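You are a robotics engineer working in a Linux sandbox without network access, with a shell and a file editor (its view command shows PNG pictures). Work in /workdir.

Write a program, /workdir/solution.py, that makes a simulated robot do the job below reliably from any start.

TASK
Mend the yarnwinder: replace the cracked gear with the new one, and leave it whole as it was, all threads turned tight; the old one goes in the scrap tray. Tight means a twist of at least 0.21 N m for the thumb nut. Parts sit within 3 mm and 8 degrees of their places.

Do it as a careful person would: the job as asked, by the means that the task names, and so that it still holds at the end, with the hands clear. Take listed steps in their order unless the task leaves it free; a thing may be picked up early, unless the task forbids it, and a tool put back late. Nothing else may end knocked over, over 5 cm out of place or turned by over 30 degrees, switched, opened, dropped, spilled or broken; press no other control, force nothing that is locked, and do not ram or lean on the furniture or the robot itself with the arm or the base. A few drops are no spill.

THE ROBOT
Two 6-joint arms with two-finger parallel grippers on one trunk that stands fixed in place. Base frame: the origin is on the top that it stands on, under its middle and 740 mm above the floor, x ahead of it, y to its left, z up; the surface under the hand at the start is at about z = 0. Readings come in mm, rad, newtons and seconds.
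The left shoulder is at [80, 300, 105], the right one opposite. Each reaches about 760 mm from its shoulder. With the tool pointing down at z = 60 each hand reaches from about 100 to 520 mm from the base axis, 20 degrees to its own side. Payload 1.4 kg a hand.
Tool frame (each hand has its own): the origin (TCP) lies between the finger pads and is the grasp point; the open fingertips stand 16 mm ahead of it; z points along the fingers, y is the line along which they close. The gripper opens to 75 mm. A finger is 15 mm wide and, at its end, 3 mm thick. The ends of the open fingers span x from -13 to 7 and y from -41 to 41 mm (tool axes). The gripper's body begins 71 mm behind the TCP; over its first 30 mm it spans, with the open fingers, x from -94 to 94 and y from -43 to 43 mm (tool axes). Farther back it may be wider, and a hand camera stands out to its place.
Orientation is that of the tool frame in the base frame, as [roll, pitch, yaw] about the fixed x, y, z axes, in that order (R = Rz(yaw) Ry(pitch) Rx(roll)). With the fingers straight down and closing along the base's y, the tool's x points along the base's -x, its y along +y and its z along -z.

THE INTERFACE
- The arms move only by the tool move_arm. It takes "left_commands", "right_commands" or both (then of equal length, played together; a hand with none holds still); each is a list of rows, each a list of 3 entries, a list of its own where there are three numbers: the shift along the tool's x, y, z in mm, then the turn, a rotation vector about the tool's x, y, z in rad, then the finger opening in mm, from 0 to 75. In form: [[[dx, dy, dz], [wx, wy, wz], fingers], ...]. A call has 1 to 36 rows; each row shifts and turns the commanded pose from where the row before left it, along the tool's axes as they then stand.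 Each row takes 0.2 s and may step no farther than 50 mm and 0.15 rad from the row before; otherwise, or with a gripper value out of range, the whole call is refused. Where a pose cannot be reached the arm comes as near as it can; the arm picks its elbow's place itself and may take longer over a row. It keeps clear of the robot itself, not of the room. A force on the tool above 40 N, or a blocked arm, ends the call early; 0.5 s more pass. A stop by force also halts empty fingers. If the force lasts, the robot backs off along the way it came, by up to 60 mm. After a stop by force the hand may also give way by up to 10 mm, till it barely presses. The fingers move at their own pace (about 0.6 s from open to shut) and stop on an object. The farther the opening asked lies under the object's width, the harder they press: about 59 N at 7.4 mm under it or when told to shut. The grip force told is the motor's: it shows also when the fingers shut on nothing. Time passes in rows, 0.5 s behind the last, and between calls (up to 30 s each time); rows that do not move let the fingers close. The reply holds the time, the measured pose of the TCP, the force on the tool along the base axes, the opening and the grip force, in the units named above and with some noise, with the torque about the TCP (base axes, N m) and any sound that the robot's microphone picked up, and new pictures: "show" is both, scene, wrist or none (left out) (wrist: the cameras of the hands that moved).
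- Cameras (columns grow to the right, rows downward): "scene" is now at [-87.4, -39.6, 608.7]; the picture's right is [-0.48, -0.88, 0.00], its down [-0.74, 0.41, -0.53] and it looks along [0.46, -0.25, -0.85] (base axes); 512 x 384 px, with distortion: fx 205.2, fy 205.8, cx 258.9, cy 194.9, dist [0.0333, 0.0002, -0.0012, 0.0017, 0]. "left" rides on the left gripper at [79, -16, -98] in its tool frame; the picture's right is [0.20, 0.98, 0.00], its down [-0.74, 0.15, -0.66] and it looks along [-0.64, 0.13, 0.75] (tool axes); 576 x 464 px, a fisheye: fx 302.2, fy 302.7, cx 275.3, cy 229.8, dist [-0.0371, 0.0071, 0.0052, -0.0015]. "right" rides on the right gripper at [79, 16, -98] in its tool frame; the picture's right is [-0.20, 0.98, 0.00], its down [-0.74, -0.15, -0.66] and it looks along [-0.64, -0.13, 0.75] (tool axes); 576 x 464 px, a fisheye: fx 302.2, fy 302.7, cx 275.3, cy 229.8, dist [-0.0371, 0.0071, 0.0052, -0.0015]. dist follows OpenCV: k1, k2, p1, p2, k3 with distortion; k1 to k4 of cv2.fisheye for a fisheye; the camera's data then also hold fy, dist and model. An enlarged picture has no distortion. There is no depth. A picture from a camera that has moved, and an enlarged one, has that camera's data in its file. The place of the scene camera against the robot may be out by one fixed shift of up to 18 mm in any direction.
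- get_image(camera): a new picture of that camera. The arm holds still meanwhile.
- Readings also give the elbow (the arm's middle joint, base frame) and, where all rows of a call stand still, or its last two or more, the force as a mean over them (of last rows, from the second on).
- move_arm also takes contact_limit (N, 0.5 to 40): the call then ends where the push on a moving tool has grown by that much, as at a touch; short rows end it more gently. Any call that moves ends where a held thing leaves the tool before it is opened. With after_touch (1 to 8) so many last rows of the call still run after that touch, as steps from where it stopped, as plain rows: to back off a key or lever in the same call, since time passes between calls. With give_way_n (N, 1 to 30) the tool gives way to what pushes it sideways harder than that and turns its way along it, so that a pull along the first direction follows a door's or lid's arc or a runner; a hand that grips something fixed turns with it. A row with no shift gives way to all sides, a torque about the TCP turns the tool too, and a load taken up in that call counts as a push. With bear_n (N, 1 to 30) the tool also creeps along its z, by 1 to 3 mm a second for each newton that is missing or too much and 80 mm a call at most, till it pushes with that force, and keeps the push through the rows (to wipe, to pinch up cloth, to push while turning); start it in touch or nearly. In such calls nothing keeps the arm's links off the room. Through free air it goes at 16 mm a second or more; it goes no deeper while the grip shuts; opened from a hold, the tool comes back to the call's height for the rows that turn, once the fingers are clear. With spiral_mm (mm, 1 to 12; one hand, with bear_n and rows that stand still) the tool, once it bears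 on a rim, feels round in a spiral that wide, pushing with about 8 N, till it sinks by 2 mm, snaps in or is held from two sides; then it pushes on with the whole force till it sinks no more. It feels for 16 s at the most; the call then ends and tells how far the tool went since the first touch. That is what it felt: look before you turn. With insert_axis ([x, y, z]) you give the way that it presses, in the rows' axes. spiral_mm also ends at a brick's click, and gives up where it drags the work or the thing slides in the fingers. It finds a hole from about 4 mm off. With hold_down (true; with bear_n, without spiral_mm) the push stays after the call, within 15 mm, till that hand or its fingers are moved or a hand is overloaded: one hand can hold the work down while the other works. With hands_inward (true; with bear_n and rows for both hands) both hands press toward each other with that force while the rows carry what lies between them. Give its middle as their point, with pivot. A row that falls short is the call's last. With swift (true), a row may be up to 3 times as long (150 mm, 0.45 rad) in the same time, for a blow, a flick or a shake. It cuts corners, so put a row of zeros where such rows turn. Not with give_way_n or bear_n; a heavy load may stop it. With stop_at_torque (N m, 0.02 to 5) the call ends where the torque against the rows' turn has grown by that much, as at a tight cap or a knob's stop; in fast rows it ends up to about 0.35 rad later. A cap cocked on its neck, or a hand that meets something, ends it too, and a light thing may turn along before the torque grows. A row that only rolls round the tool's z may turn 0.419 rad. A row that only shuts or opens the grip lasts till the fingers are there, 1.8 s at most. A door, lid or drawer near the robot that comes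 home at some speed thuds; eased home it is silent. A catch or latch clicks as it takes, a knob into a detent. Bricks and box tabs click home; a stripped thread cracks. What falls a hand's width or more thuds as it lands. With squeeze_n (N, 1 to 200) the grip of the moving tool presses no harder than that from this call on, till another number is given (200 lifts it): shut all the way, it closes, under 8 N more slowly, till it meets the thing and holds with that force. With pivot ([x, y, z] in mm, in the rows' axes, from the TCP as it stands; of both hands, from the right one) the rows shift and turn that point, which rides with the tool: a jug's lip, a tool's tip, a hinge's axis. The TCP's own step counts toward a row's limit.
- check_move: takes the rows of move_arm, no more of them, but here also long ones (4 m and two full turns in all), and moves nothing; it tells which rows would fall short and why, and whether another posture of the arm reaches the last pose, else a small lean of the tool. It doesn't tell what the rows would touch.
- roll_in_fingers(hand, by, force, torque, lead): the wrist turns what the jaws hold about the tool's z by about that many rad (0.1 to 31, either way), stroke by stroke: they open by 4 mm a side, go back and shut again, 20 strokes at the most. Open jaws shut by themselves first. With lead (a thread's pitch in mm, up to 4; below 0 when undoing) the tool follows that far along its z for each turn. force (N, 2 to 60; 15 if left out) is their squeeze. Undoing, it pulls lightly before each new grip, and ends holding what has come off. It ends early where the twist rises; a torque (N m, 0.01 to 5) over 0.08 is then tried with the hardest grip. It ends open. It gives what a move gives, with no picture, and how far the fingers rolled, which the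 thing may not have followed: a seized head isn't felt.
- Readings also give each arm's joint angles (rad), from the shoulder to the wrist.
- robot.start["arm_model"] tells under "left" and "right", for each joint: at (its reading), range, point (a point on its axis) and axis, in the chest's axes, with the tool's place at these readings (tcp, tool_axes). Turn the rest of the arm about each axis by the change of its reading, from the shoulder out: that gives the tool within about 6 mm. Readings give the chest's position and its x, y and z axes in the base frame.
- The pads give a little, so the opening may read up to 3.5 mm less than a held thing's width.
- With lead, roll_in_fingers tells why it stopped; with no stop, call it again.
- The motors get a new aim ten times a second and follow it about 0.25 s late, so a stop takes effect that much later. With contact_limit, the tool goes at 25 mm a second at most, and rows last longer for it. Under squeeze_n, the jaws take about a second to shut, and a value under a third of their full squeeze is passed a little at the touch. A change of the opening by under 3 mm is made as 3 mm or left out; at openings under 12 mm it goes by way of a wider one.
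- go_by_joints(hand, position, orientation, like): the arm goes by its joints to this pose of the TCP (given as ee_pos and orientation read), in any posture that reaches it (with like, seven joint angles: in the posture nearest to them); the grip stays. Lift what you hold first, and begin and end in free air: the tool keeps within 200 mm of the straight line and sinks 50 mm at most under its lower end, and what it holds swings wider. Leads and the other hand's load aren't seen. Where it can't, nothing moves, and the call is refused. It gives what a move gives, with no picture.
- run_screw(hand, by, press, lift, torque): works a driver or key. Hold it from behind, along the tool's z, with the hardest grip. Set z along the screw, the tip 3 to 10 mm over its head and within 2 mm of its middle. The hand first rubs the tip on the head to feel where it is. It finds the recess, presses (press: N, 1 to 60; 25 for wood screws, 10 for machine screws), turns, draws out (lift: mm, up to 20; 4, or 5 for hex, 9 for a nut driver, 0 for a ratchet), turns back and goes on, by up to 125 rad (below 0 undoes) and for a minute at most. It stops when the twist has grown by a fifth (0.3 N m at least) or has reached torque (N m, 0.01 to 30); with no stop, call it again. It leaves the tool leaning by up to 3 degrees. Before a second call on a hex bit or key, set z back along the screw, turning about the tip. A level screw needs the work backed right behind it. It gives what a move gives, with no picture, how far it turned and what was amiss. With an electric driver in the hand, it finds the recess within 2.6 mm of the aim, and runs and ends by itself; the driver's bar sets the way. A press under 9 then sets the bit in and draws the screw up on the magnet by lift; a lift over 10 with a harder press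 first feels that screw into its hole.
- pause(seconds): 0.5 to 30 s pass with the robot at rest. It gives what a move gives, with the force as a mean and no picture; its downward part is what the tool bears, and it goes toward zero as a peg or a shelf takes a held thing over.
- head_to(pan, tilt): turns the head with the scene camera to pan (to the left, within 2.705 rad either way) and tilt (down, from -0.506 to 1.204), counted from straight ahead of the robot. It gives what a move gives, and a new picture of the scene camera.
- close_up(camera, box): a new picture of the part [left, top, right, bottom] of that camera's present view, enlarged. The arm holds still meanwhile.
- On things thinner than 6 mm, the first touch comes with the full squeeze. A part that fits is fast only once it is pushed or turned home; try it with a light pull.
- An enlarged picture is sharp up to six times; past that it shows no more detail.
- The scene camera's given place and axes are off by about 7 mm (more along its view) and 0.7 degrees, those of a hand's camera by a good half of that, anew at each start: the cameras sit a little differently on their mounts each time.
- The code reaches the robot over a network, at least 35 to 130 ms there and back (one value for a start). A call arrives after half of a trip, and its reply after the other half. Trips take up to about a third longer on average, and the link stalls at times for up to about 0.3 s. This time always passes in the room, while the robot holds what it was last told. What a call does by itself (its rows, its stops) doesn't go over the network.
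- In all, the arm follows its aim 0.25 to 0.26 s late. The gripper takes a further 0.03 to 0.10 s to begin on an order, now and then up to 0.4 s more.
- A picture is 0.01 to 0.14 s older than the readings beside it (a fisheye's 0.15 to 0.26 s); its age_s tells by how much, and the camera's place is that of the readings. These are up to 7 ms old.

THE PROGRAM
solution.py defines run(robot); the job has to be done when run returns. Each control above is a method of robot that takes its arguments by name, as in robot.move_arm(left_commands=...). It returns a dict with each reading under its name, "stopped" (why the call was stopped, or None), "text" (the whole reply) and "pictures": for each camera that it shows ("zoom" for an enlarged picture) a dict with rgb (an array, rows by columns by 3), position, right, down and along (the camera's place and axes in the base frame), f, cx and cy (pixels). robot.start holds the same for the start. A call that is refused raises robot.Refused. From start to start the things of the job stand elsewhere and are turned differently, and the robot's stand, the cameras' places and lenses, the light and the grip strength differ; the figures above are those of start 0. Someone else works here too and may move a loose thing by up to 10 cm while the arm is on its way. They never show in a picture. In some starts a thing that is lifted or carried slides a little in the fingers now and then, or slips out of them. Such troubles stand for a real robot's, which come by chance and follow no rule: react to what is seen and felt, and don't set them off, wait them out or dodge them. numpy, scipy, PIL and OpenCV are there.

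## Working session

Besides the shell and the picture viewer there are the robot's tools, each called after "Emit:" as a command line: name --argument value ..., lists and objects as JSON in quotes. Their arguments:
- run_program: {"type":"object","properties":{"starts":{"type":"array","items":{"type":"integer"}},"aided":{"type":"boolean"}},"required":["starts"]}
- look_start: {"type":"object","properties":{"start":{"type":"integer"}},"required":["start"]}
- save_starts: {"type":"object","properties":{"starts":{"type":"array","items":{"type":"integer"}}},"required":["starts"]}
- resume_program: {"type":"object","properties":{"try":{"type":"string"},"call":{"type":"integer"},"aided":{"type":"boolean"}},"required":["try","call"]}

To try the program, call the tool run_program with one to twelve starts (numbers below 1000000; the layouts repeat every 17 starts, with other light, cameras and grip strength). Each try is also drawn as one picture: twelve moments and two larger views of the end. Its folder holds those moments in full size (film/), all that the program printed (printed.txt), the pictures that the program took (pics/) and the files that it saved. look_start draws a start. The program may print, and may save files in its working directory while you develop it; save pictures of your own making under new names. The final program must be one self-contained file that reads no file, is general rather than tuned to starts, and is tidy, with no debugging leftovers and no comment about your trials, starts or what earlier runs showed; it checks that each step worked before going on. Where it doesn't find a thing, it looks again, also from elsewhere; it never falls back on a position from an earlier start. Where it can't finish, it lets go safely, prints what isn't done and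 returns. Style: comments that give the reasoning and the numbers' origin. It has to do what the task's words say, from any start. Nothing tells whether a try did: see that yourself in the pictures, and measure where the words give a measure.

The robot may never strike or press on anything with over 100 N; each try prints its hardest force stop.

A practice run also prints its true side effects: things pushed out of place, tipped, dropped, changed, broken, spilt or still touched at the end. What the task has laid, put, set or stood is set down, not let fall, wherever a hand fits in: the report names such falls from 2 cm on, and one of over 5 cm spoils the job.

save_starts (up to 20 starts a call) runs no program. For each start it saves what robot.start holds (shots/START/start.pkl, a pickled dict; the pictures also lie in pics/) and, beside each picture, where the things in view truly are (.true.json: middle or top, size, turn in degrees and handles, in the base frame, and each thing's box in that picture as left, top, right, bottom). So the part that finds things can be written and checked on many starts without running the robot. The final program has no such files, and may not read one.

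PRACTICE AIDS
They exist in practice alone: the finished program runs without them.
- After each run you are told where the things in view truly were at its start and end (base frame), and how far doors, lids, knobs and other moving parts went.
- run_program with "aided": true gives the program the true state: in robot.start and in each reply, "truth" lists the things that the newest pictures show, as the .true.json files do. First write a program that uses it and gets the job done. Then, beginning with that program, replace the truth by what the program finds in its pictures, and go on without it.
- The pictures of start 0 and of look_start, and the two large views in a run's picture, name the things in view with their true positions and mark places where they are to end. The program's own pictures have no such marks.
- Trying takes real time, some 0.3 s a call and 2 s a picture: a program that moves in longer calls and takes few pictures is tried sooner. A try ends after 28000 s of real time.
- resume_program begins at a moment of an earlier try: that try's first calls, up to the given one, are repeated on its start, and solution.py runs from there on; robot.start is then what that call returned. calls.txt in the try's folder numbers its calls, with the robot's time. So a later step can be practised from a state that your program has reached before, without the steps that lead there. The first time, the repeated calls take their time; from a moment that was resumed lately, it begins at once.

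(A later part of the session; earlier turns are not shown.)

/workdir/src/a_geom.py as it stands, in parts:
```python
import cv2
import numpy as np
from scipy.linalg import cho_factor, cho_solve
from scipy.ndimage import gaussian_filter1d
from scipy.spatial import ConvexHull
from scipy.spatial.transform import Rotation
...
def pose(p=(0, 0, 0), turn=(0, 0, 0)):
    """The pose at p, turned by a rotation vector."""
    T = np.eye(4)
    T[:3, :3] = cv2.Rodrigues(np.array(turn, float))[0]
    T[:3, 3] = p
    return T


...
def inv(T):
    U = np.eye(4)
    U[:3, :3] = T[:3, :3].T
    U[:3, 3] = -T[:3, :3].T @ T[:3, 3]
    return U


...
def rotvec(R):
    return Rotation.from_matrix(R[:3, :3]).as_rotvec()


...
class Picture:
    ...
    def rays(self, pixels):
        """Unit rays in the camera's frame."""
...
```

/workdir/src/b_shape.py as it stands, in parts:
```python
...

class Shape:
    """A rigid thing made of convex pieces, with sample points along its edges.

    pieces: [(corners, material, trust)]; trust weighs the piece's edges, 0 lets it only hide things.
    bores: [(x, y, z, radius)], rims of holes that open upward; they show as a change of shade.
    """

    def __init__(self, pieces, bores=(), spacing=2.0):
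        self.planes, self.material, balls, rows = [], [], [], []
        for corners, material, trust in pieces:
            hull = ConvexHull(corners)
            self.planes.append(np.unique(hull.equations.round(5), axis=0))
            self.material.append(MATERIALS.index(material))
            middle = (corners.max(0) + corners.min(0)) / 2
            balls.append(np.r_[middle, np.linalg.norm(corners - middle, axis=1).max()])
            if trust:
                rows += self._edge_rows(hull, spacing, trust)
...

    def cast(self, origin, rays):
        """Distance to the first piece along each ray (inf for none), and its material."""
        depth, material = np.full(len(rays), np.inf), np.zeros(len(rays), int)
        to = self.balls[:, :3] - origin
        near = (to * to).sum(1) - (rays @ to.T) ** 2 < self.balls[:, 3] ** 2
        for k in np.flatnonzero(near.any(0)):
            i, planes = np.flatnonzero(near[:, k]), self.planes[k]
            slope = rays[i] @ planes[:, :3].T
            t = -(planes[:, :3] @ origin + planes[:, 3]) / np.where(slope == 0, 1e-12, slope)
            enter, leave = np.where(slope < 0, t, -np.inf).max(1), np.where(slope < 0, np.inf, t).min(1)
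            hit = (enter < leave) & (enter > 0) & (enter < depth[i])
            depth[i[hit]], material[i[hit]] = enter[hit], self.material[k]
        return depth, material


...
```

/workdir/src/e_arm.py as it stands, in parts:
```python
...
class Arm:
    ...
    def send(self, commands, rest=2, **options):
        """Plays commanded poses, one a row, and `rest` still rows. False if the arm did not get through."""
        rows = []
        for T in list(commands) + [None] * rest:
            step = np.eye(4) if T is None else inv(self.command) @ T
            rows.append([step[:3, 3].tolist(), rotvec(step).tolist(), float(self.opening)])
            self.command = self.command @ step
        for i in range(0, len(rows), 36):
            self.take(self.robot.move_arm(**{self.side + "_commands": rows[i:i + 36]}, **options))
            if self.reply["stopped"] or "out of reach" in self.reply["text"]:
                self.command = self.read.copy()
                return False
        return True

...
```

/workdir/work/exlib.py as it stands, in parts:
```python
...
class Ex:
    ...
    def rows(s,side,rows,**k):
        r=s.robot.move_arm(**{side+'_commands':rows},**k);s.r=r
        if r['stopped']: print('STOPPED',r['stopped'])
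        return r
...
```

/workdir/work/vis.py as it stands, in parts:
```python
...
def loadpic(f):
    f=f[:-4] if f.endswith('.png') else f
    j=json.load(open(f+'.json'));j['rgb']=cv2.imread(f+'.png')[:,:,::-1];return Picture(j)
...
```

View /workdir/start0/pics/000_scene.png

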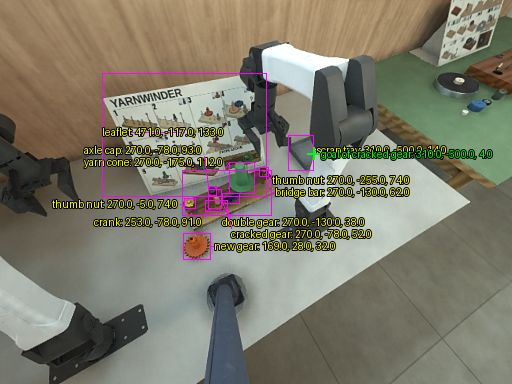

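```bash
cd /workdir && ls runs/007_start5 runs/006_start5 runs/006_start5/pics | head -100; cat runs/007_start5/printed.txt | head -80
```

```text
runs/006_start5:
calls.txt
film
film.png
log.pkl
pics
printed.txt
solution.py

runs/006_start5/pics:
000_left.json
000_left.png
000_right.json
000_right.png
000_scene.json
000_scene.png
009_right.json
009_right.png
010_zoom.json
010_zoom.png
011_left.json
011_left.png
012_zoom.json
012_zoom.png
015_right.json
015_right.png
016_zoom.json
016_zoom.png
017_left.json
017_left.png
018_zoom.json
018_zoom.png
020_right.json
020_right.png
021_zoom.json
021_zoom.png
022_left.json
022_left.png
023_zoom.json
023_zoom.png
027_right.json
027_right.png
028_zoom.json
028_zoom.png
030_right.json
030_right.png
031_zoom.json
031_zoom.png
034_right.json
034_right.png
035_zoom.json
035_zoom.png
037_right.json
037_right.png
038_zoom.json
038_zoom.png
040_right.json
040_right.png
041_zoom.json
041_zoom.png
044_right.json
044_right.png
045_zoom.json
045_zoom.png
047_right.json
047_right.png
048_zoom.json
048_zoom.png
051_right.json
051_right.png
052_zoom.json
052_zoom.png

runs/007_start5:
calls.txt
film
film.png
pics
printed.txt
solution.py
mount [ 2.64 -3.28 -2.45 -0.04  0.01  0.  ] 0.9541848845672862
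    go t 5.1 tool [255.4 153.2 143.9] read-cmd [-1.34  0.46 -0.73  0.2   0.36 -0.4 ] F [ 2.73 -2.05  2.39] M [ 0.02  0.08 -0.09] None []
 q 0.77 len 395 innov [ 2.76 11.55 -5.51  2.61  3.31  1.93] sd [0.37 0.2  0.27 0.07 0.15 0.06] err [ 2.76 11.55 -5.51  2.61  3.31  1.93]
      settle False [ 1.27  2.92 -1.88  1.58  1.9   0.77]
      settle False [ 0.35  0.89 -0.01  0.86  0.86  0.41]
      settle False [-0.55 -0.    0.49  0.54  0.53  0.39]
      settle False [ 0.81  0.2  -0.28  0.42  0.41  0.57]
    go t 12.5 tool [234.33  94.36 133.85] read-cmd [-1.88  2.29 -0.94  0.29  0.57 -0.78] F [-1.18  3.28 -2.08] M [ 0.01  0.06 -0.09] None []
 q 0.84 len 484 innov [ 0.46  2.64  0.18 -0.1   0.16  0.02] sd [0.3  0.17 0.23 0.05 0.15 0.06] err [ 7.09 15.   -6.67  3.21  2.57  1.92]
      settle False [ 0.27  1.19  0.57  0.21  0.25 -0.24]
      settle False [-0.3   0.   -0.15  0.18  0.26  0.02]
      settle True [-0.3   0.   -0.15  0.18  0.26  0.02]
      settle True [-0.3   0.   -0.15  0.18  0.26  0.02]
    go t 17.1 tool [229.31 102.78  74.85] read-cmd [ 0.88  2.22 -0.35  0.54 -0.22 -0.53] F [-0.97 -0.21  0.85] M [ 0.03 -0.04  0.  ] None []
 q 0.85 len 265 innov [ 0.13 -1.21 -0.14  0.17 -0.4  -0.27] sd [0.39 0.26 0.33 0.08 0.29 0.09] err [ 5.85 14.36 -4.19  3.41  2.12  1.61]
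      settle False [-0.69  0.36 -0.53  0.36 -0.23 -0.24]
      settle False [ 0.7  -1.45  0.85 -0.06 -0.25 -0.08]
      settle False [ 0.77 -1.27  0.75 -0.06 -0.25 -0.03]
      settle False [ 0.71  0.19 -0.1   0.11 -0.12  0.11]
    go t 23.2 tool [228.45 102.1   46.46] read-cmd [-0.01  1.54  1.53  0.2   0.06  0.32] F [-0.88 -0.06  2.1 ] M [ 0.05  0.02 -0.01] None []
 q 0.80 len 200 innov [ 1.17  0.91 -1.28 -0.17 -0.37 -0.11] sd [0.69 0.82 1.16 0.23 0.42 0.26] err [ 7.02 15.01 -5.12  3.16  1.85  1.44]
      settle False [-0.74  1.03 -0.51  0.57  0.24  0.07]
      settle False [ 0.87 -0.01 -1.08  0.07 -0.12  0.17]
      settle False [ 0.61 -0.6  -0.55 -0.03 -0.21  0.1 ]
      settle False [ 2.18 -1.72  2.15 -0.38 -0.49  0.11]
Traceback (most recent call last):
  File "solution.py", line 690, in run
    a.go([hand_pose((230,100,8),-20*DEG,10*DEG)],10);look();rep('above')
    ~~~~^^^^^^^^^^^^^^^^^^^^^^^^^^^^^^^^^^^^^^^^^^^^
  File "solution.py", line 625, in go
    return self.glide([self.reading_for(T) for T in poses], pace, **options)
           ~~~~~~~~~~^^^^^^^^^^^^^^^^^^^^^^^^^^^^^^^^^^^^^^^^^^^^^^^^^^^^^^^
  File "solution.py", line 621, in glide
    return self.send(rows, **options)
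           ~~~~~~~~~^^^^^^^^^^^^^^^^^
  File "solution.py", line 599, in send
    rows.append([step[:3, 3].tolist(), rotvec(step).tolist(), float(self.opening)])
                                       ~~~~~~^^^^^^
  File "solution.py", line 37, in rotvec
    return Rotation.from_matrix(R[:3, :3]).as_rotvec()
           ~~~~~~~~~~~~~~~~~~~~^^^^^^^^^^^
  File "scipy/spatial/transform/_rotation.pyx", line 1143, in scipy.spatial.transform._rotation.Rotation.from_matrix
ValueError: Non-positive determinant (left-handed or null coordinate frame) in rotation matrix 0: [[ 1.12e+07 -5.61e+05  6.47e+07]
 [-5.61e+05  2.81e+04 -3.24e+06]
 [ 6.47e+07 -3.24e+06  3.74e+08]].
```

```bash
cd /workdir && cat work/mont.py; python3 work/mont.py work/a.png 4 0.8 runs/006_start5/pics/0{10,12,16,18,21,23,28,31,35,38,41,45}_zoom.png; cat runs/006_start5/calls.txt | cut -c1-150 | head -60
```

```text
import sys,cv2,numpy as np,os
def mont(files,out,cols=3,scale=1.0,label=True):
    ims=[]
    for f in files:
        im=cv2.imread(f) if isinstance(f,str) else f
        if scale!=1: im=cv2.resize(im,None,fx=scale,fy=scale,interpolation=cv2.INTER_AREA if scale<1 else cv2.INTER_CUBIC)
        im=im.copy()
        if label and isinstance(f,str): cv2.putText(im,os.path.basename(f)[:-4],(4,14),0,0.45,(0,0,255),1)
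        ims.append(im)
    H=max(i.shape[0] for i in ims);W=max(i.shape[1] for i in ims)
    rows=(len(ims)+cols-1)//cols
    M=np.zeros((rows*H,cols*W,3),np.uint8)
    for k,i in enumerate(ims):
        M[k//cols*H:k//cols*H+i.shape[0],k%cols*W:k%cols*W+i.shape[1]]=i
    cv2.imwrite(out,M)
if __name__=='__main__':
    mont(sys.argv[4:],sys.argv[1],int(sys.argv[2]),float(sys.argv[3]))
1 3.2 s move_arm
2 6.1 s move_arm
3 9.1 s move_arm
4 11.9 s move_arm
5 13.8 s move_arm
6 15.6 s move_arm
7 15.7 s get_image
8 15.9 s close_up
9 16.0 s get_image
10 16.2 s close_up
11 18.4 s move_arm
12 18.6 s get_image
13 18.7 s close_up
14 18.9 s get_image
15 19.0 s close_up
16 21.0 s move_arm
17 21.2 s get_image
18 21.3 s close_up
19 21.5 s get_image
20 21.6 s close_up
21 24.7 s move_arm
22 26.5 s move_arm
23 26.7 s get_image
24 26.8 s close_up
25 29.0 s move_arm
26 29.2 s get_image
27 29.3 s close_up
28 31.4 s move_arm
29 31.5 s get_image
30 31.6 s close_up
31 32.5 s move_arm
32 32.7 s get_image
33 32.8 s close_up
34 34.9 s move_arm
35 35.0 s get_image
36 35.2 s close_up
37 37.2 s move_arm
38 37.3 s get_image
39 37.5 s close_up
40 39.9 s move_arm
41 40.1 s get_image
42 40.2 s close_up
43 42.3 s move_arm
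44 42.4 s get_image
45 42.5 s close_up
```

View /workdir/work/a.png

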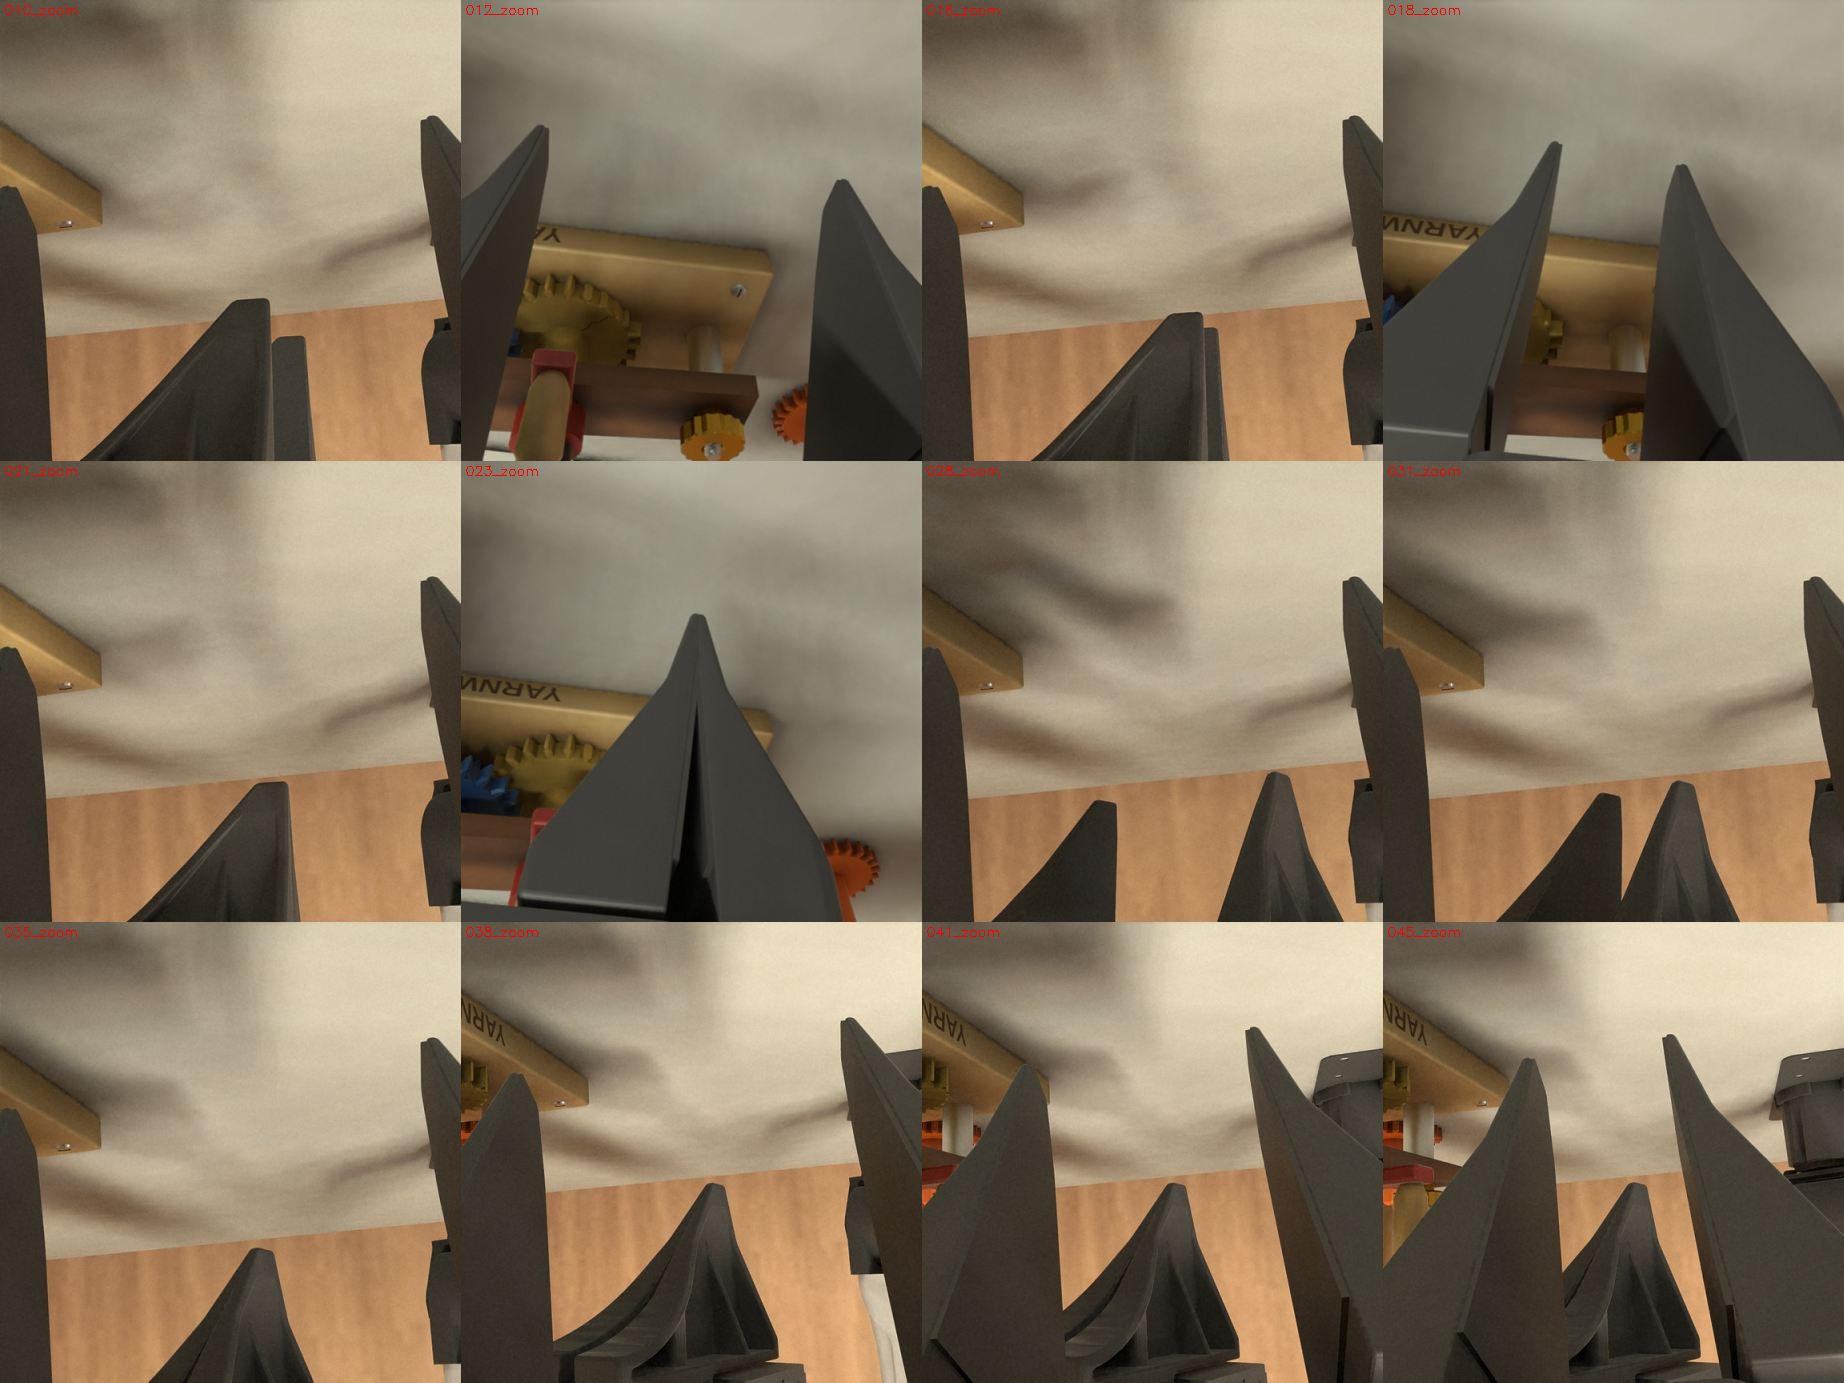

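```bash
cd /workdir && ls runs/005_start5/pics/*.png | tr '\n' ' '; python3 work/mont.py work/a.png 4 0.8 $(ls runs/005_start5/pics/*zoom.png | head -12)
```

```text
runs/005_start5/pics/000_left.png runs/005_start5/pics/000_right.png runs/005_start5/pics/000_scene.png runs/005_start5/pics/002_left.png runs/005_start5/pics/003_zoom.png runs/005_start5/pics/005_left.png runs/005_start5/pics/006_zoom.png runs/005_start5/pics/009_left.png runs/005_start5/pics/010_zoom.png runs/005_start5/pics/012_left.png runs/005_start5/pics/013_zoom.png runs/005_start5/pics/015_left.png runs/005_start5/pics/016_zoom.png runs/005_start5/pics/019_left.png runs/005_start5/pics/020_zoom.png runs/005_start5/pics/022_left.png runs/005_start5/pics/023_zoom.png runs/005_start5/pics/026_left.png runs/005_start5/pics/027_zoom.png runs/005_start5/pics/029_left.png runs/005_start5/pics/030_zoom.png runs/005_start5/pics/033_left.png runs/005_start5/pics/034_zoom.png runs/005_start5/pics/036_left.png runs/005_start5/pics/037_zoom.png runs/005_start5/pics/041_right.png runs/005_start5/pics/042_zoom.png runs/005_start5/pics/044_right.png runs/005_start5/pics/045_zoom.png runs/005_start5/pics/048_right.png runs/005_start5/pics/049_zoom.png runs/005_start5/pics/051_right.png runs/005_start5/pics/052_zoom.png runs/005_start5/pics/054_right.png runs/005_start5/pics/056_zoom.png runs/005_start5/pics/058_right.png runs/005_start5/pics/059_zoom.png runs/005_start5/pics/061_right.png runs/005_start5/pics/062_zoom.png runs/005_start5/pics/065_right.png runs/005_start5/pics/066_zoom.png runs/005_start5/pics/068_right.png runs/005_start5/pics/069_zoom.png 
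```

View /workdir/work/a.png

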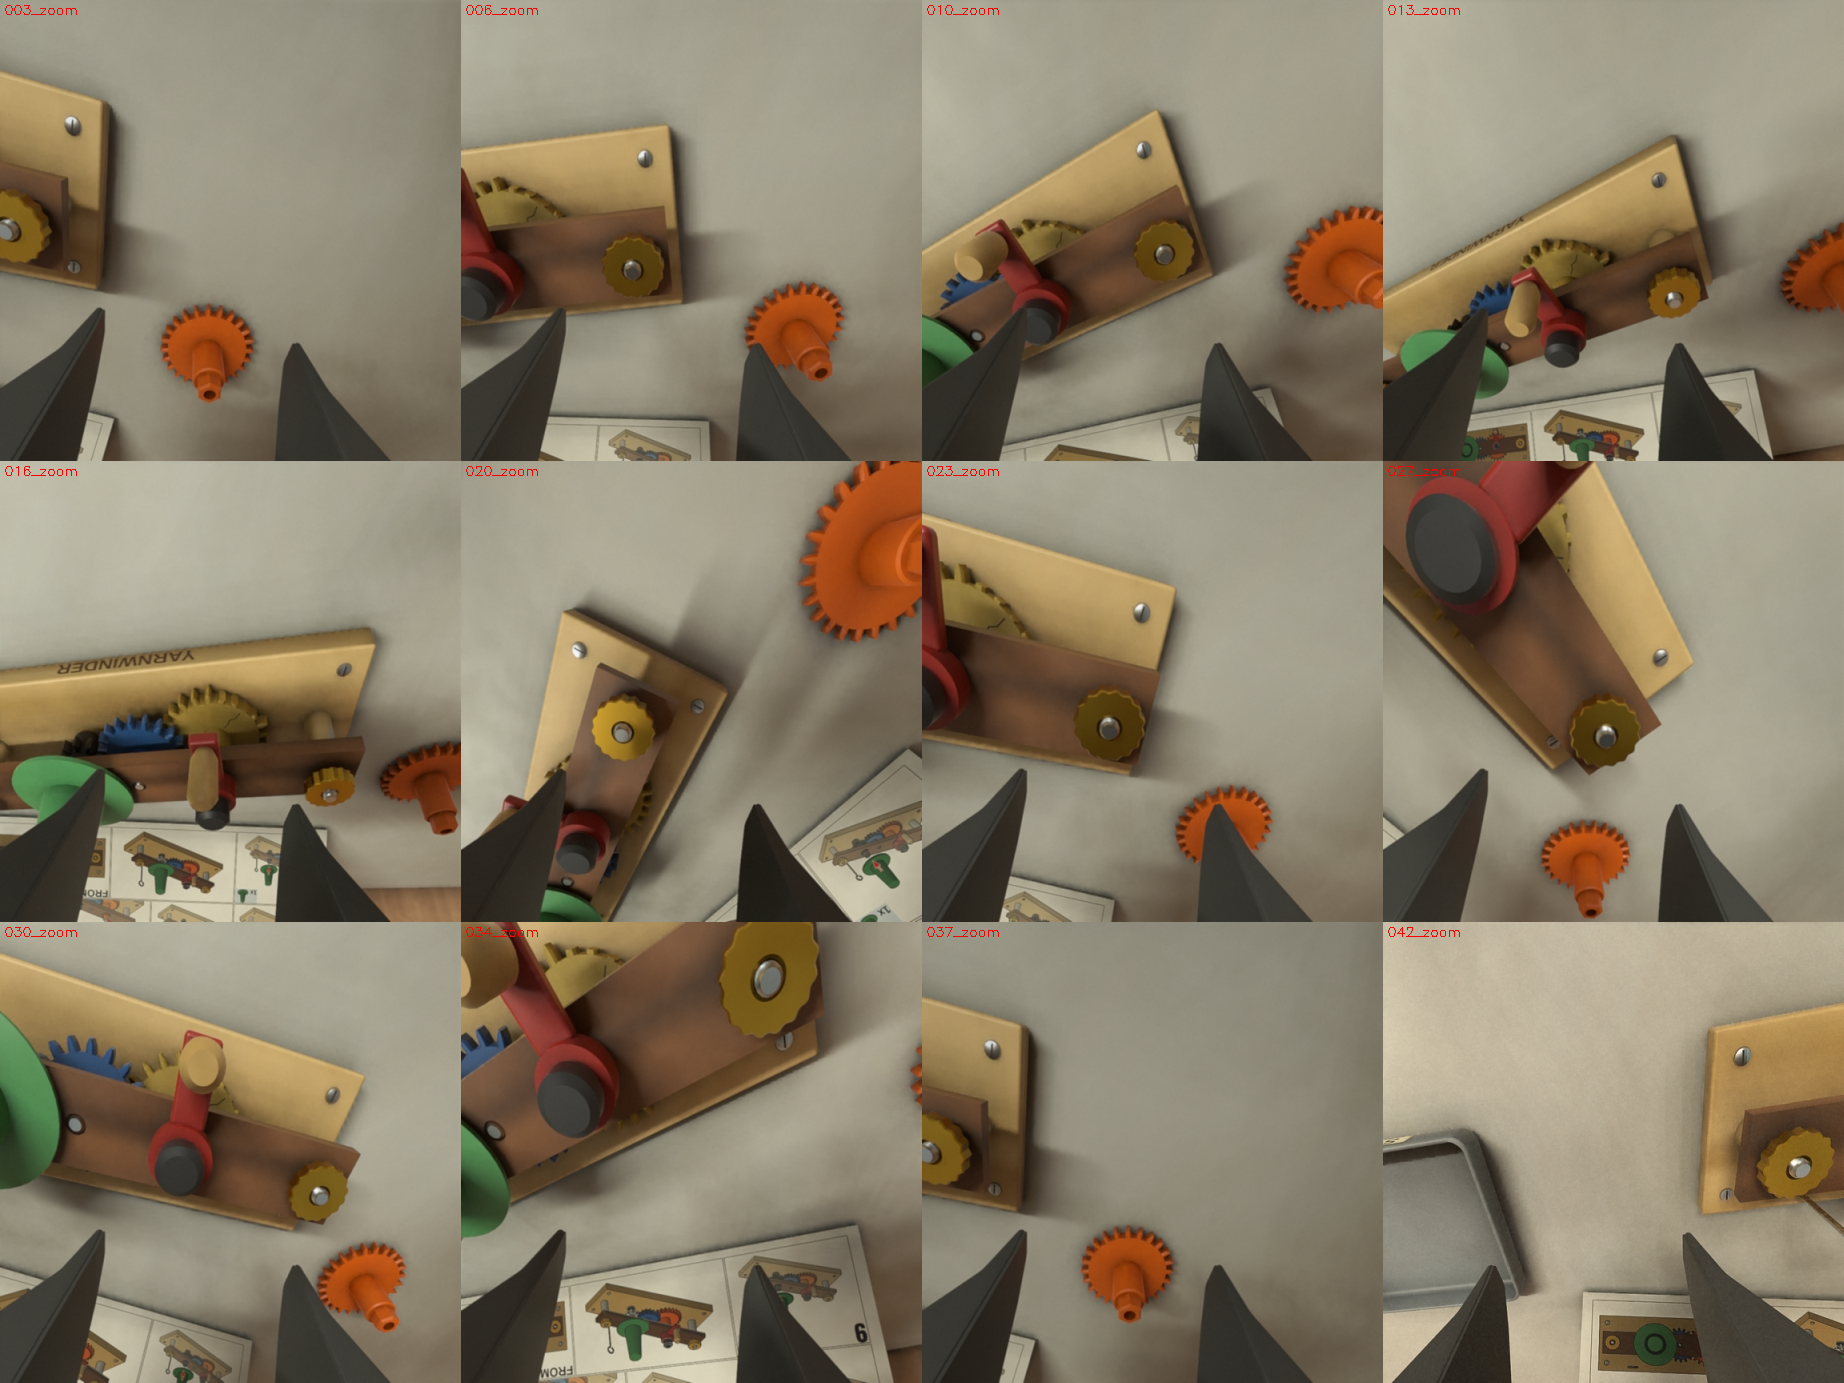

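```bash
cd /workdir && cat > work/t2.py <<'E'
exec(open('/workdir/work/vis.py').read())
for n in range(17):
    s=pickle.load(open(f'shots/{n}/start.pkl','rb'))
    t=json.load(open(glob.glob(f'shots/{n}/pics/*scene.true.json')[0]))
    t=t if isinstance(t,list) else t.get('things',t)
    d={x['name']:x for x in t}
    if n==0: print(d['leaflet']);print(list(s.keys()))
    W=np.array(d['bridge bar']['centre'][:2]) if 'bridge bar' in d else None
    L=d['leaflet']
    print(n,W,'leaf',np.array(L['centre'][:2])-W,L['yaw'],'R',np.array(s['right_ee_pos'])-np.r_[W,0],'L',np.array(s['left_ee_pos'])-np.r_[W,0],s['head pan, tilt'])
E
python3 work/t2.py; python3 work/mont.py work/a.png 3 1.25 shots/{2,5,8,10,12,14}/pics/*scene.png
```

```text
{'name': 'leaflet', 'centre': [471.0, -117.0, 133.0], 'size': [420.0, 193.0, 265.0], 'yaw': -99.0, 'tilt': 0, 'foot_top_z': [0.0, 265.0], 'box': [102, 73, 266, 196]}
['stopped', 'text', 't', 'left_ee_pos', 'left_orientation', 'left_ft_force', 'left_moment', 'left_width', 'left_grip_force', 'left_joint angles', 'left_elbow', 'right_ee_pos', 'right_orientation', 'right_ft_force', 'right_moment', 'right_width', 'right_grip_force', 'right_joint angles', 'right_elbow', 'chest position', 'chest axes', 'head pan, tilt', 'pictures', 'arm_model']
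0 [ 270. -130.] leaf [201.  13.] -99.0 R [  38.2 -166.6  130.3] L [129.3 426.4 114. ] [-0.499, 1.012]
1 [ 270. -130.] leaf [204.  86.] -89.0 R [  38.6 -166.9  130.2] L [129.8 426.5 129.5] [-0.351, 0.997]
2 [320. -80.] leaf [241.  69.] -80.0 R [  79.7 -216.3  130.6] L [ 79.5 376.3 118.6] [-0.396, 0.908]
3 [ 320. -180.] leaf [279. 125.] -99.0 R [  79.6 -116.6  130.9] L [ 79.2 476.  131.7] [-0.452, 0.916]
4 [320. -30.] leaf [215. -22.] -81.0 R [  79.7 -266.5  130.8] L [ 79.8 326.  130.4] [-0.298, 1.031]
5 [320.  20.] leaf [250. -56.] -100.0 R [  79.2 -316.7  130.8] L [ 79.9 276.3 112.4] [-0.079, 0.956]
6 [ 320. -180.] leaf [189.  81.] -80.0 R [  79.5 -117.4  130.6] L [ 79.6 476.4 116.9] [-0.466, 1.079]
7 [ 220. -130.] leaf [231. 102.] -101.0 R [  88.8 -167.2  130.2] L [180.1 426.3 110.9] [-0.34, 1.201]
8 [ 320. -130.] leaf [284. 108.] -99.0 R [  79.9 -166.9  130.5] L [ 79.9 426.8 129.9] [-0.305, 0.787]
9 [320. -80.] leaf [267.  79.] -94.0 R [  79.4 -216.2  130.9] L [ 80.1 377.1 133.8] [-0.166, 0.89]
10 [ 220. -130.] leaf [191.  26.] -88.0 R [  81.2 -111.1  130.1] L [179.8 426.5 121.2] [-0.813, 1.04]
11 [220. -80.] leaf [275.  41.] -102.0 R [  88.6 -216.6  130.4] L [179.9 376.2 130.2] [-0.361, 0.944]
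12 [ 320. -230.] leaf [245. -55.] -91.0 R [ 77.9 -66.6 131.7] L [ 79.7 526.6 132.9] [-0.335, 0.897]
13 [ 270. -130.] leaf [186. -14.] -98.0 R [  38.2 -169.1  130.4] L [129.5 426.3 129.3] [-0.361, 1.136]
14 [ 270. -130.] leaf [215.  49.] -86.0 R [119.1 -88.9 130.9] L [129.8 426.4 123.9] [-0.199, 0.942]
15 [320. -30.] leaf [207. -38.] -95.0 R [  79.4 -266.9  130.6] L [ 79.  326.4 132.2] [-0.096, 0.944]
16 [320.  20.] leaf [251. 115.] -72.0 R [  79.8 -316.9  130.8] L [ 79.7 276.  130.2] [-0.035, 1.028]
```

View /workdir/work/a.png

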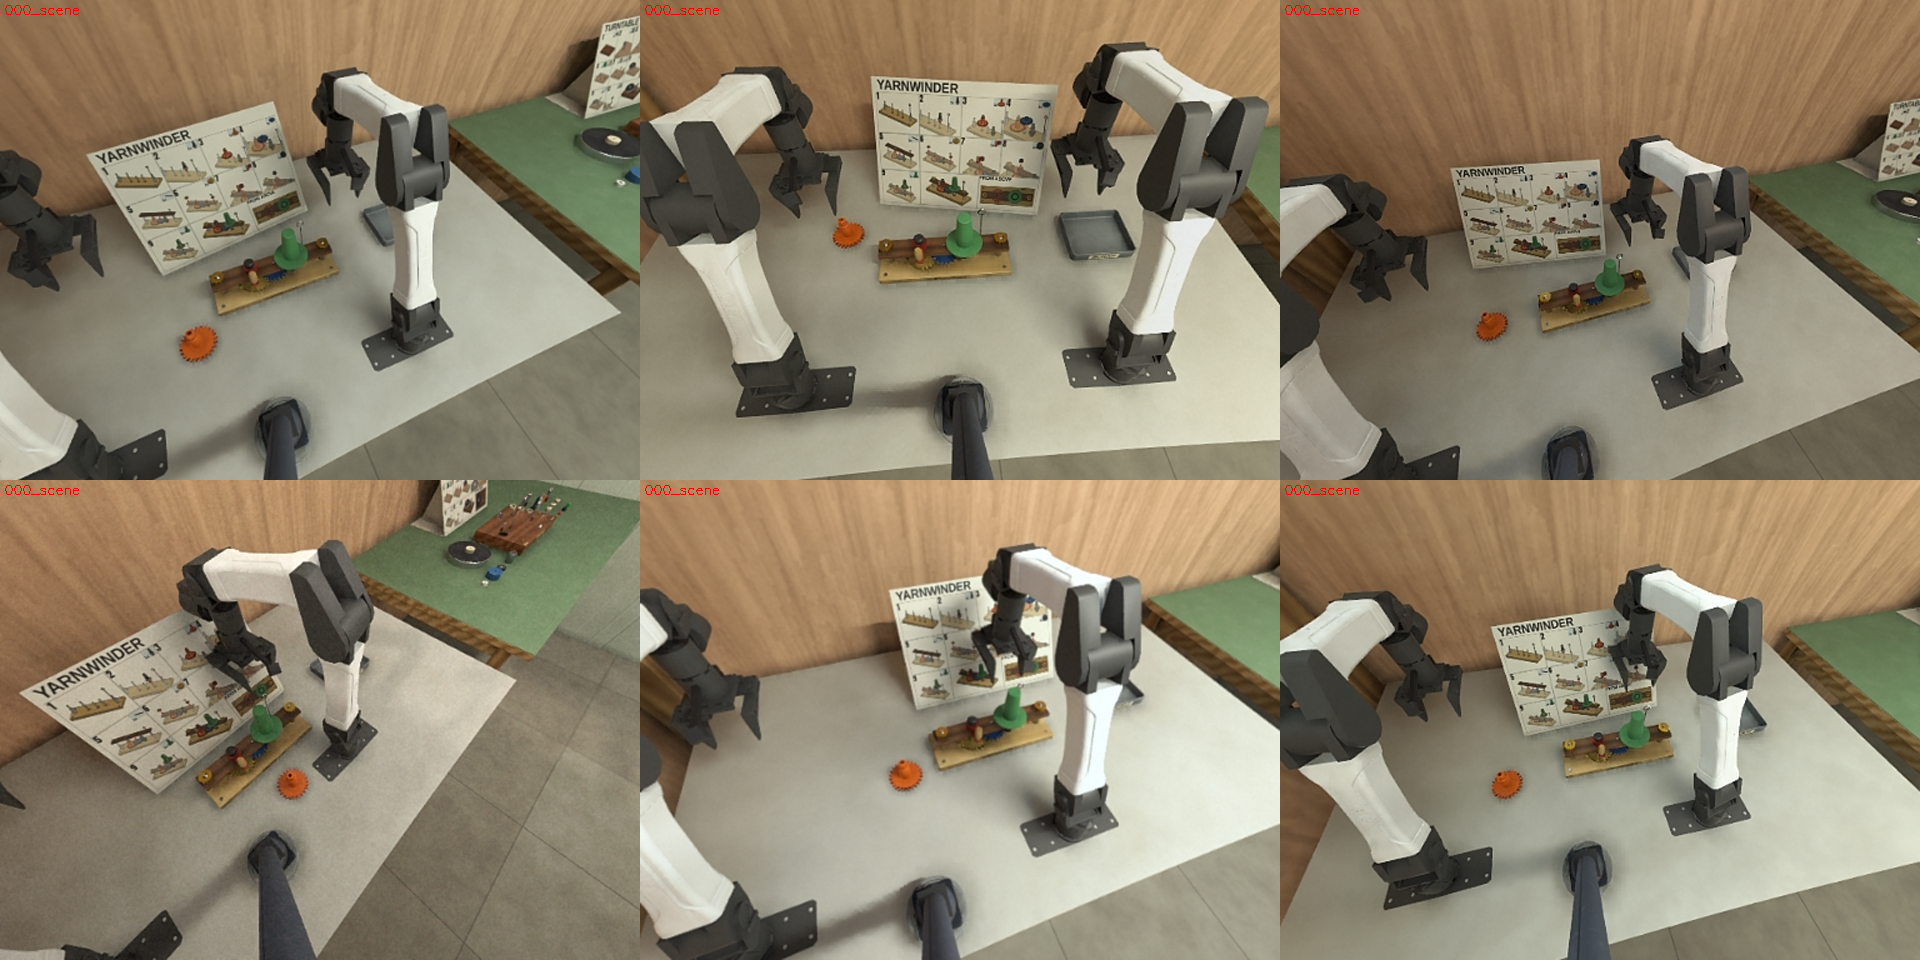

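```bash
cd /workdir && cat > work/t2.py <<'E'
exec(open('/workdir/work/vis.py').read())
p=loadpic(glob.glob('shots/5/pics/*scene.png')[0])
def gp(u,v,z=0):
    r=p.rays([[(u-640)/1.25,v/1.25]])[0]@p.read[:3,:3].T;o=p.read[:3,3];return o+r*(z-o[2])/r[2]
for n,u,v,z in (('mast c',963,408,0),('mast top edge',963,376,0),('mast l',934,408,0),('mast r',993,408,0),('Lplate',737,415,0),('Lplate',852,401,0),('Lplate',856,367,0),('Rplate',1063,349,0),('Rplate',1067,385,0),('Rplate',1176,381,0),('W',879,282,0),('W',1011,277,0),('leafbl',879,205,0),('leafbr',1037,215,0),('leaftl',871,76,265),('leaftr',1057,85,265),('wall',800,152,0),('tableR',1240,190,0),('tableR',1279,262,0),('tableF',1000,461,0),('tableF',1279,441,0)):
    print(n,gp(u,v,z))
s=pickle.load(open('shots/5/start.pkl','rb'))
print(s['arm_model']['right']); print(s['text'][:1500])
E
python3 work/t2.py
```

```text
mast c [  4.33 -11.48   0.  ]
mast top edge [ 56.55 -15.59   0.  ]
mast l [ 8.33 39.63  0.  ]
mast r [  0.34 -64.32   0.  ]
Lplate [ 27.79 378.73   0.  ]
Lplate [ 31.45 185.24   0.  ]
Lplate [ 88.82 185.63   0.  ]
Rplate [  91.22 -214.76    0.  ]
Rplate [  27.4 -204.5    0. ]
Rplate [  21.29 -403.2     0.  ]
W [267.67 157.26   0.  ]
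W [ 257.09 -140.55    0.  ]
leafbl [501.1  175.64   0.  ]
leafbr [ 433.49 -238.56    0.  ]
leaftl [637.7  143.21 265.  ]
leaftr [ 567.8  -256.79  265.  ]
wall [736.59 431.56   0.  ]
tableR [ 474.34 -796.18    0.  ]
tableR [ 250.14 -748.47    0.  ]
tableF [-74.6  -65.23   0.  ]
tableF [ -75.03 -521.63    0.  ]
{'at': [0.00332, 0.43249, 0.0, 1.27304, 1.42873, 1.56085, 0.01344], 'range': [[-2.58309, 3.01942], [-1.53589, 2.05949], [0.0, 0.0], [0.03491, 3.05433], [-1.53589, 1.53589], [0.03491, 3.10669], [-2.05949, 2.05949]], 'point': [[60.0, -300.0, -40.9], [80.0, -299.9, 0.0], [80.0, -299.9, 0.0], [190.7, -299.5, 239.7], [441.5, -298.7, 266.3], [481.5, -298.6, 192.6], [442.3, -298.4, 157.0]], 'axis': [[0.0, 0.0, 1.0], [-0.0034, 1.0, 0.0], [0.0, 0.0, 0.0], [-0.0034, 1.0, 0.0], [-0.0034, 1.0, 0.0], [-1.0, -0.0034, -0.0074], [0.0074, 0.01, -0.9999]], 'slides': [False, False, False, False, False, False, False], 'tcp': [399.3, -296.6, 25.7], 'tool_axes': [[-0.9999, 0.0101, -0.0073], [0.01, 0.9999, 0.0101], [0.0074, 0.01, -0.9999]]}
t: 0.0
left_ee_pos: [399.9, 296.3, 112.4]
left_orientation: [-3.133, 0.009, -3.135]
left_ft_force: [-0.3, 0.6, -1.0]
left_moment: [0.01, 0.01, 0.03]
left_width: 74.9
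left_grip_force: 0.0
left_joint angles: [0.005, 0.428, 0.0, 1.353, 1.353, 1.562, 0.012]
left_elbow: [189.0, 298.9, 345.0]
right_ee_pos: [399.2, -296.7, 130.8]
right_orientation: [3.131, 0.007, 3.131]
right_ft_force: [1.0, 0.6, 0.9]
right_moment: [-0.02, 0.0, 0.04]
right_width: 74.9
right_grip_force: 0.0
right_joint angles: [0.003, 0.433, 0.0, 1.272, 1.429, 1.56, 0.014]
right_elbow: [190.9, -300.0, 345.0]
chest position: [0.1, 0.1, 105.1]
chest axes: [[1.0, 0.0, 0.0], [0.0, 1.0, 0.0], [0.0, 0.0, 1.0]]
head pan, tilt: [-0.079, 0.956]
```

```bash
cd /workdir && python3 - <<'E'
import re
s=open('src/e_arm.py').read()
s=s.replace("""            step = np.eye(4) if T is None else inv(self.command) @ T
            rows.append([step[:3, 3].tolist(), rotvec(step).tolist(), float(self.opening)])
            self.command = self.command @ step
""","""            step = np.eye(4) if T is None else inv(self.command) @ T
            rows.append([step[:3, 3].tolist(), rotvec(step).tolist(), float(self.opening)])
            if T is not None:
                self.command = pose(T[:3, 3], rotvec(T))
""")
open('src/e_arm.py','w').write(s)

s=open('src/b_shape.py').read()
s=s.replace('''class Shape:
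    """A rigid thing made of convex pieces, with sample points along its edges.

    pieces: [(corners, material, trust)]; trust weighs the piece's edges, 0 lets it only hide things.
    bores: [(x, y, z, radius)], rims of holes that open upward; they show as a change of shade.
    """

    def __init__(self, pieces, bores=(), spacing=2.0):
''','''def skin(corners, spacing):
    """Points all over a convex piece, about `spacing` apart."""
    hull = ConvexHull(corners)
    points = [hull.points[hull.vertices]]
    for a, b, c in hull.points[hull.simplices]:
        n = int(2 * np.ptp([a, b, c], axis=0).max() / spacing) + 1
        i, j = np.triu_indices(n + 1)
        points.append(a + np.outer(i, b - a) / n + np.outer(n - j, c - a) / n)
    points = np.vstack(points)
    return points[np.unique(np.round(points / spacing), axis=0, return_index=True)[1]]


def solid(corners):
    """The upright cylinder or the box round a piece: middle, half sizes and rounding of the corners."""
    middle, half = (corners.max(0) + corners.min(0)) / 2, np.ptp(corners, axis=0) / 2
    radius = np.hypot(*(corners - middle)[:, :2].T).max()
    if radius < 1.16 * half[:2].min():
        return middle, np.array([0, 0, half[2]]), radius
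    return middle, half, 0.0


class Shape:
    """A rigid thing made of convex pieces, with sample points along its edges.

    pieces: [(corners, material, trust)]; trust weighs the piece's edges, 0 lets it only hide things.
    bores: [(x, y, z, radius)], rims of holes that open upward; they show as a change of shade.
    bulk: coarser pieces to keep clear of, where the true ones are many.
    """

    def __init__(self, pieces, bores=(), bulk=None, spacing=2.0):
        self.bulk = bulk or [piece[0] for piece in pieces]
        self.solids = [solid(corners) for corners in self.bulk]
''')
s=s.replace('''    def cast(self, origin, rays):
        """Distance to the first''','''    @cached_property
    def skin(self):
        return np.vstack([skin(corners, 8.0) for corners in self.bulk])

    def distance(self, points):
        """Signed distance of points (..., 3) from the bulk."""
        nearest = np.full(points.shape[:-1], np.inf)
        for middle, half, rounding in self.solids:
            x, y, z = np.moveaxis(np.abs(points - middle) - half, -1, 0)
            side = np.hypot(np.maximum(x, 0), np.maximum(y, 0)) + np.minimum(np.maximum(x, y), 0) - rounding
            distance = np.hypot(np.maximum(side, 0), np.maximum(z, 0)) + np.minimum(np.maximum(side, z), 0)
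            nearest = np.minimum(nearest, distance)
        return nearest

    def cast(self, origin, rays):
        """Distance to the first''')
open('src/b_shape.py','w').write(s)
s=open('src/a_geom.py').read()
s=s.replace("import cv2\n","from functools import cached_property\n\nimport cv2\n",1).replace("from scipy.spatial import ConvexHull","from scipy.sparse.csgraph import dijkstra\nfrom scipy.spatial import ConvexHull")
open('src/a_geom.py','w').write(s)
E
python3 work/mont.py work/a.png 3 1.0 runs/005_start5/pics/0{45,49,52,56,59,62,66,69}_zoom.png; ls runs/003_start5/pics runs/004_start5/pics | tr '\n' ' '
```

```text
runs/003_start5/pics: 000_left.json 000_left.png 000_right.json 000_right.png 000_scene.json 000_scene.png 001_zoom.json 001_zoom.png 002_zoom.json 002_zoom.png 003_zoom.json 003_zoom.png 004_zoom.json 004_zoom.png 005_zoom.json 005_zoom.png 006_zoom.json 006_zoom.png 007_zoom.json 007_zoom.png 008_zoom.json 008_zoom.png 009_zoom.json 009_zoom.png 010_zoom.json 010_zoom.png 011_zoom.json 011_zoom.png 012_zoom.json 012_zoom.png  runs/004_start5/pics: 000_left.json 000_left.png 000_right.json 000_right.png 000_scene.json 000_scene.png 
```

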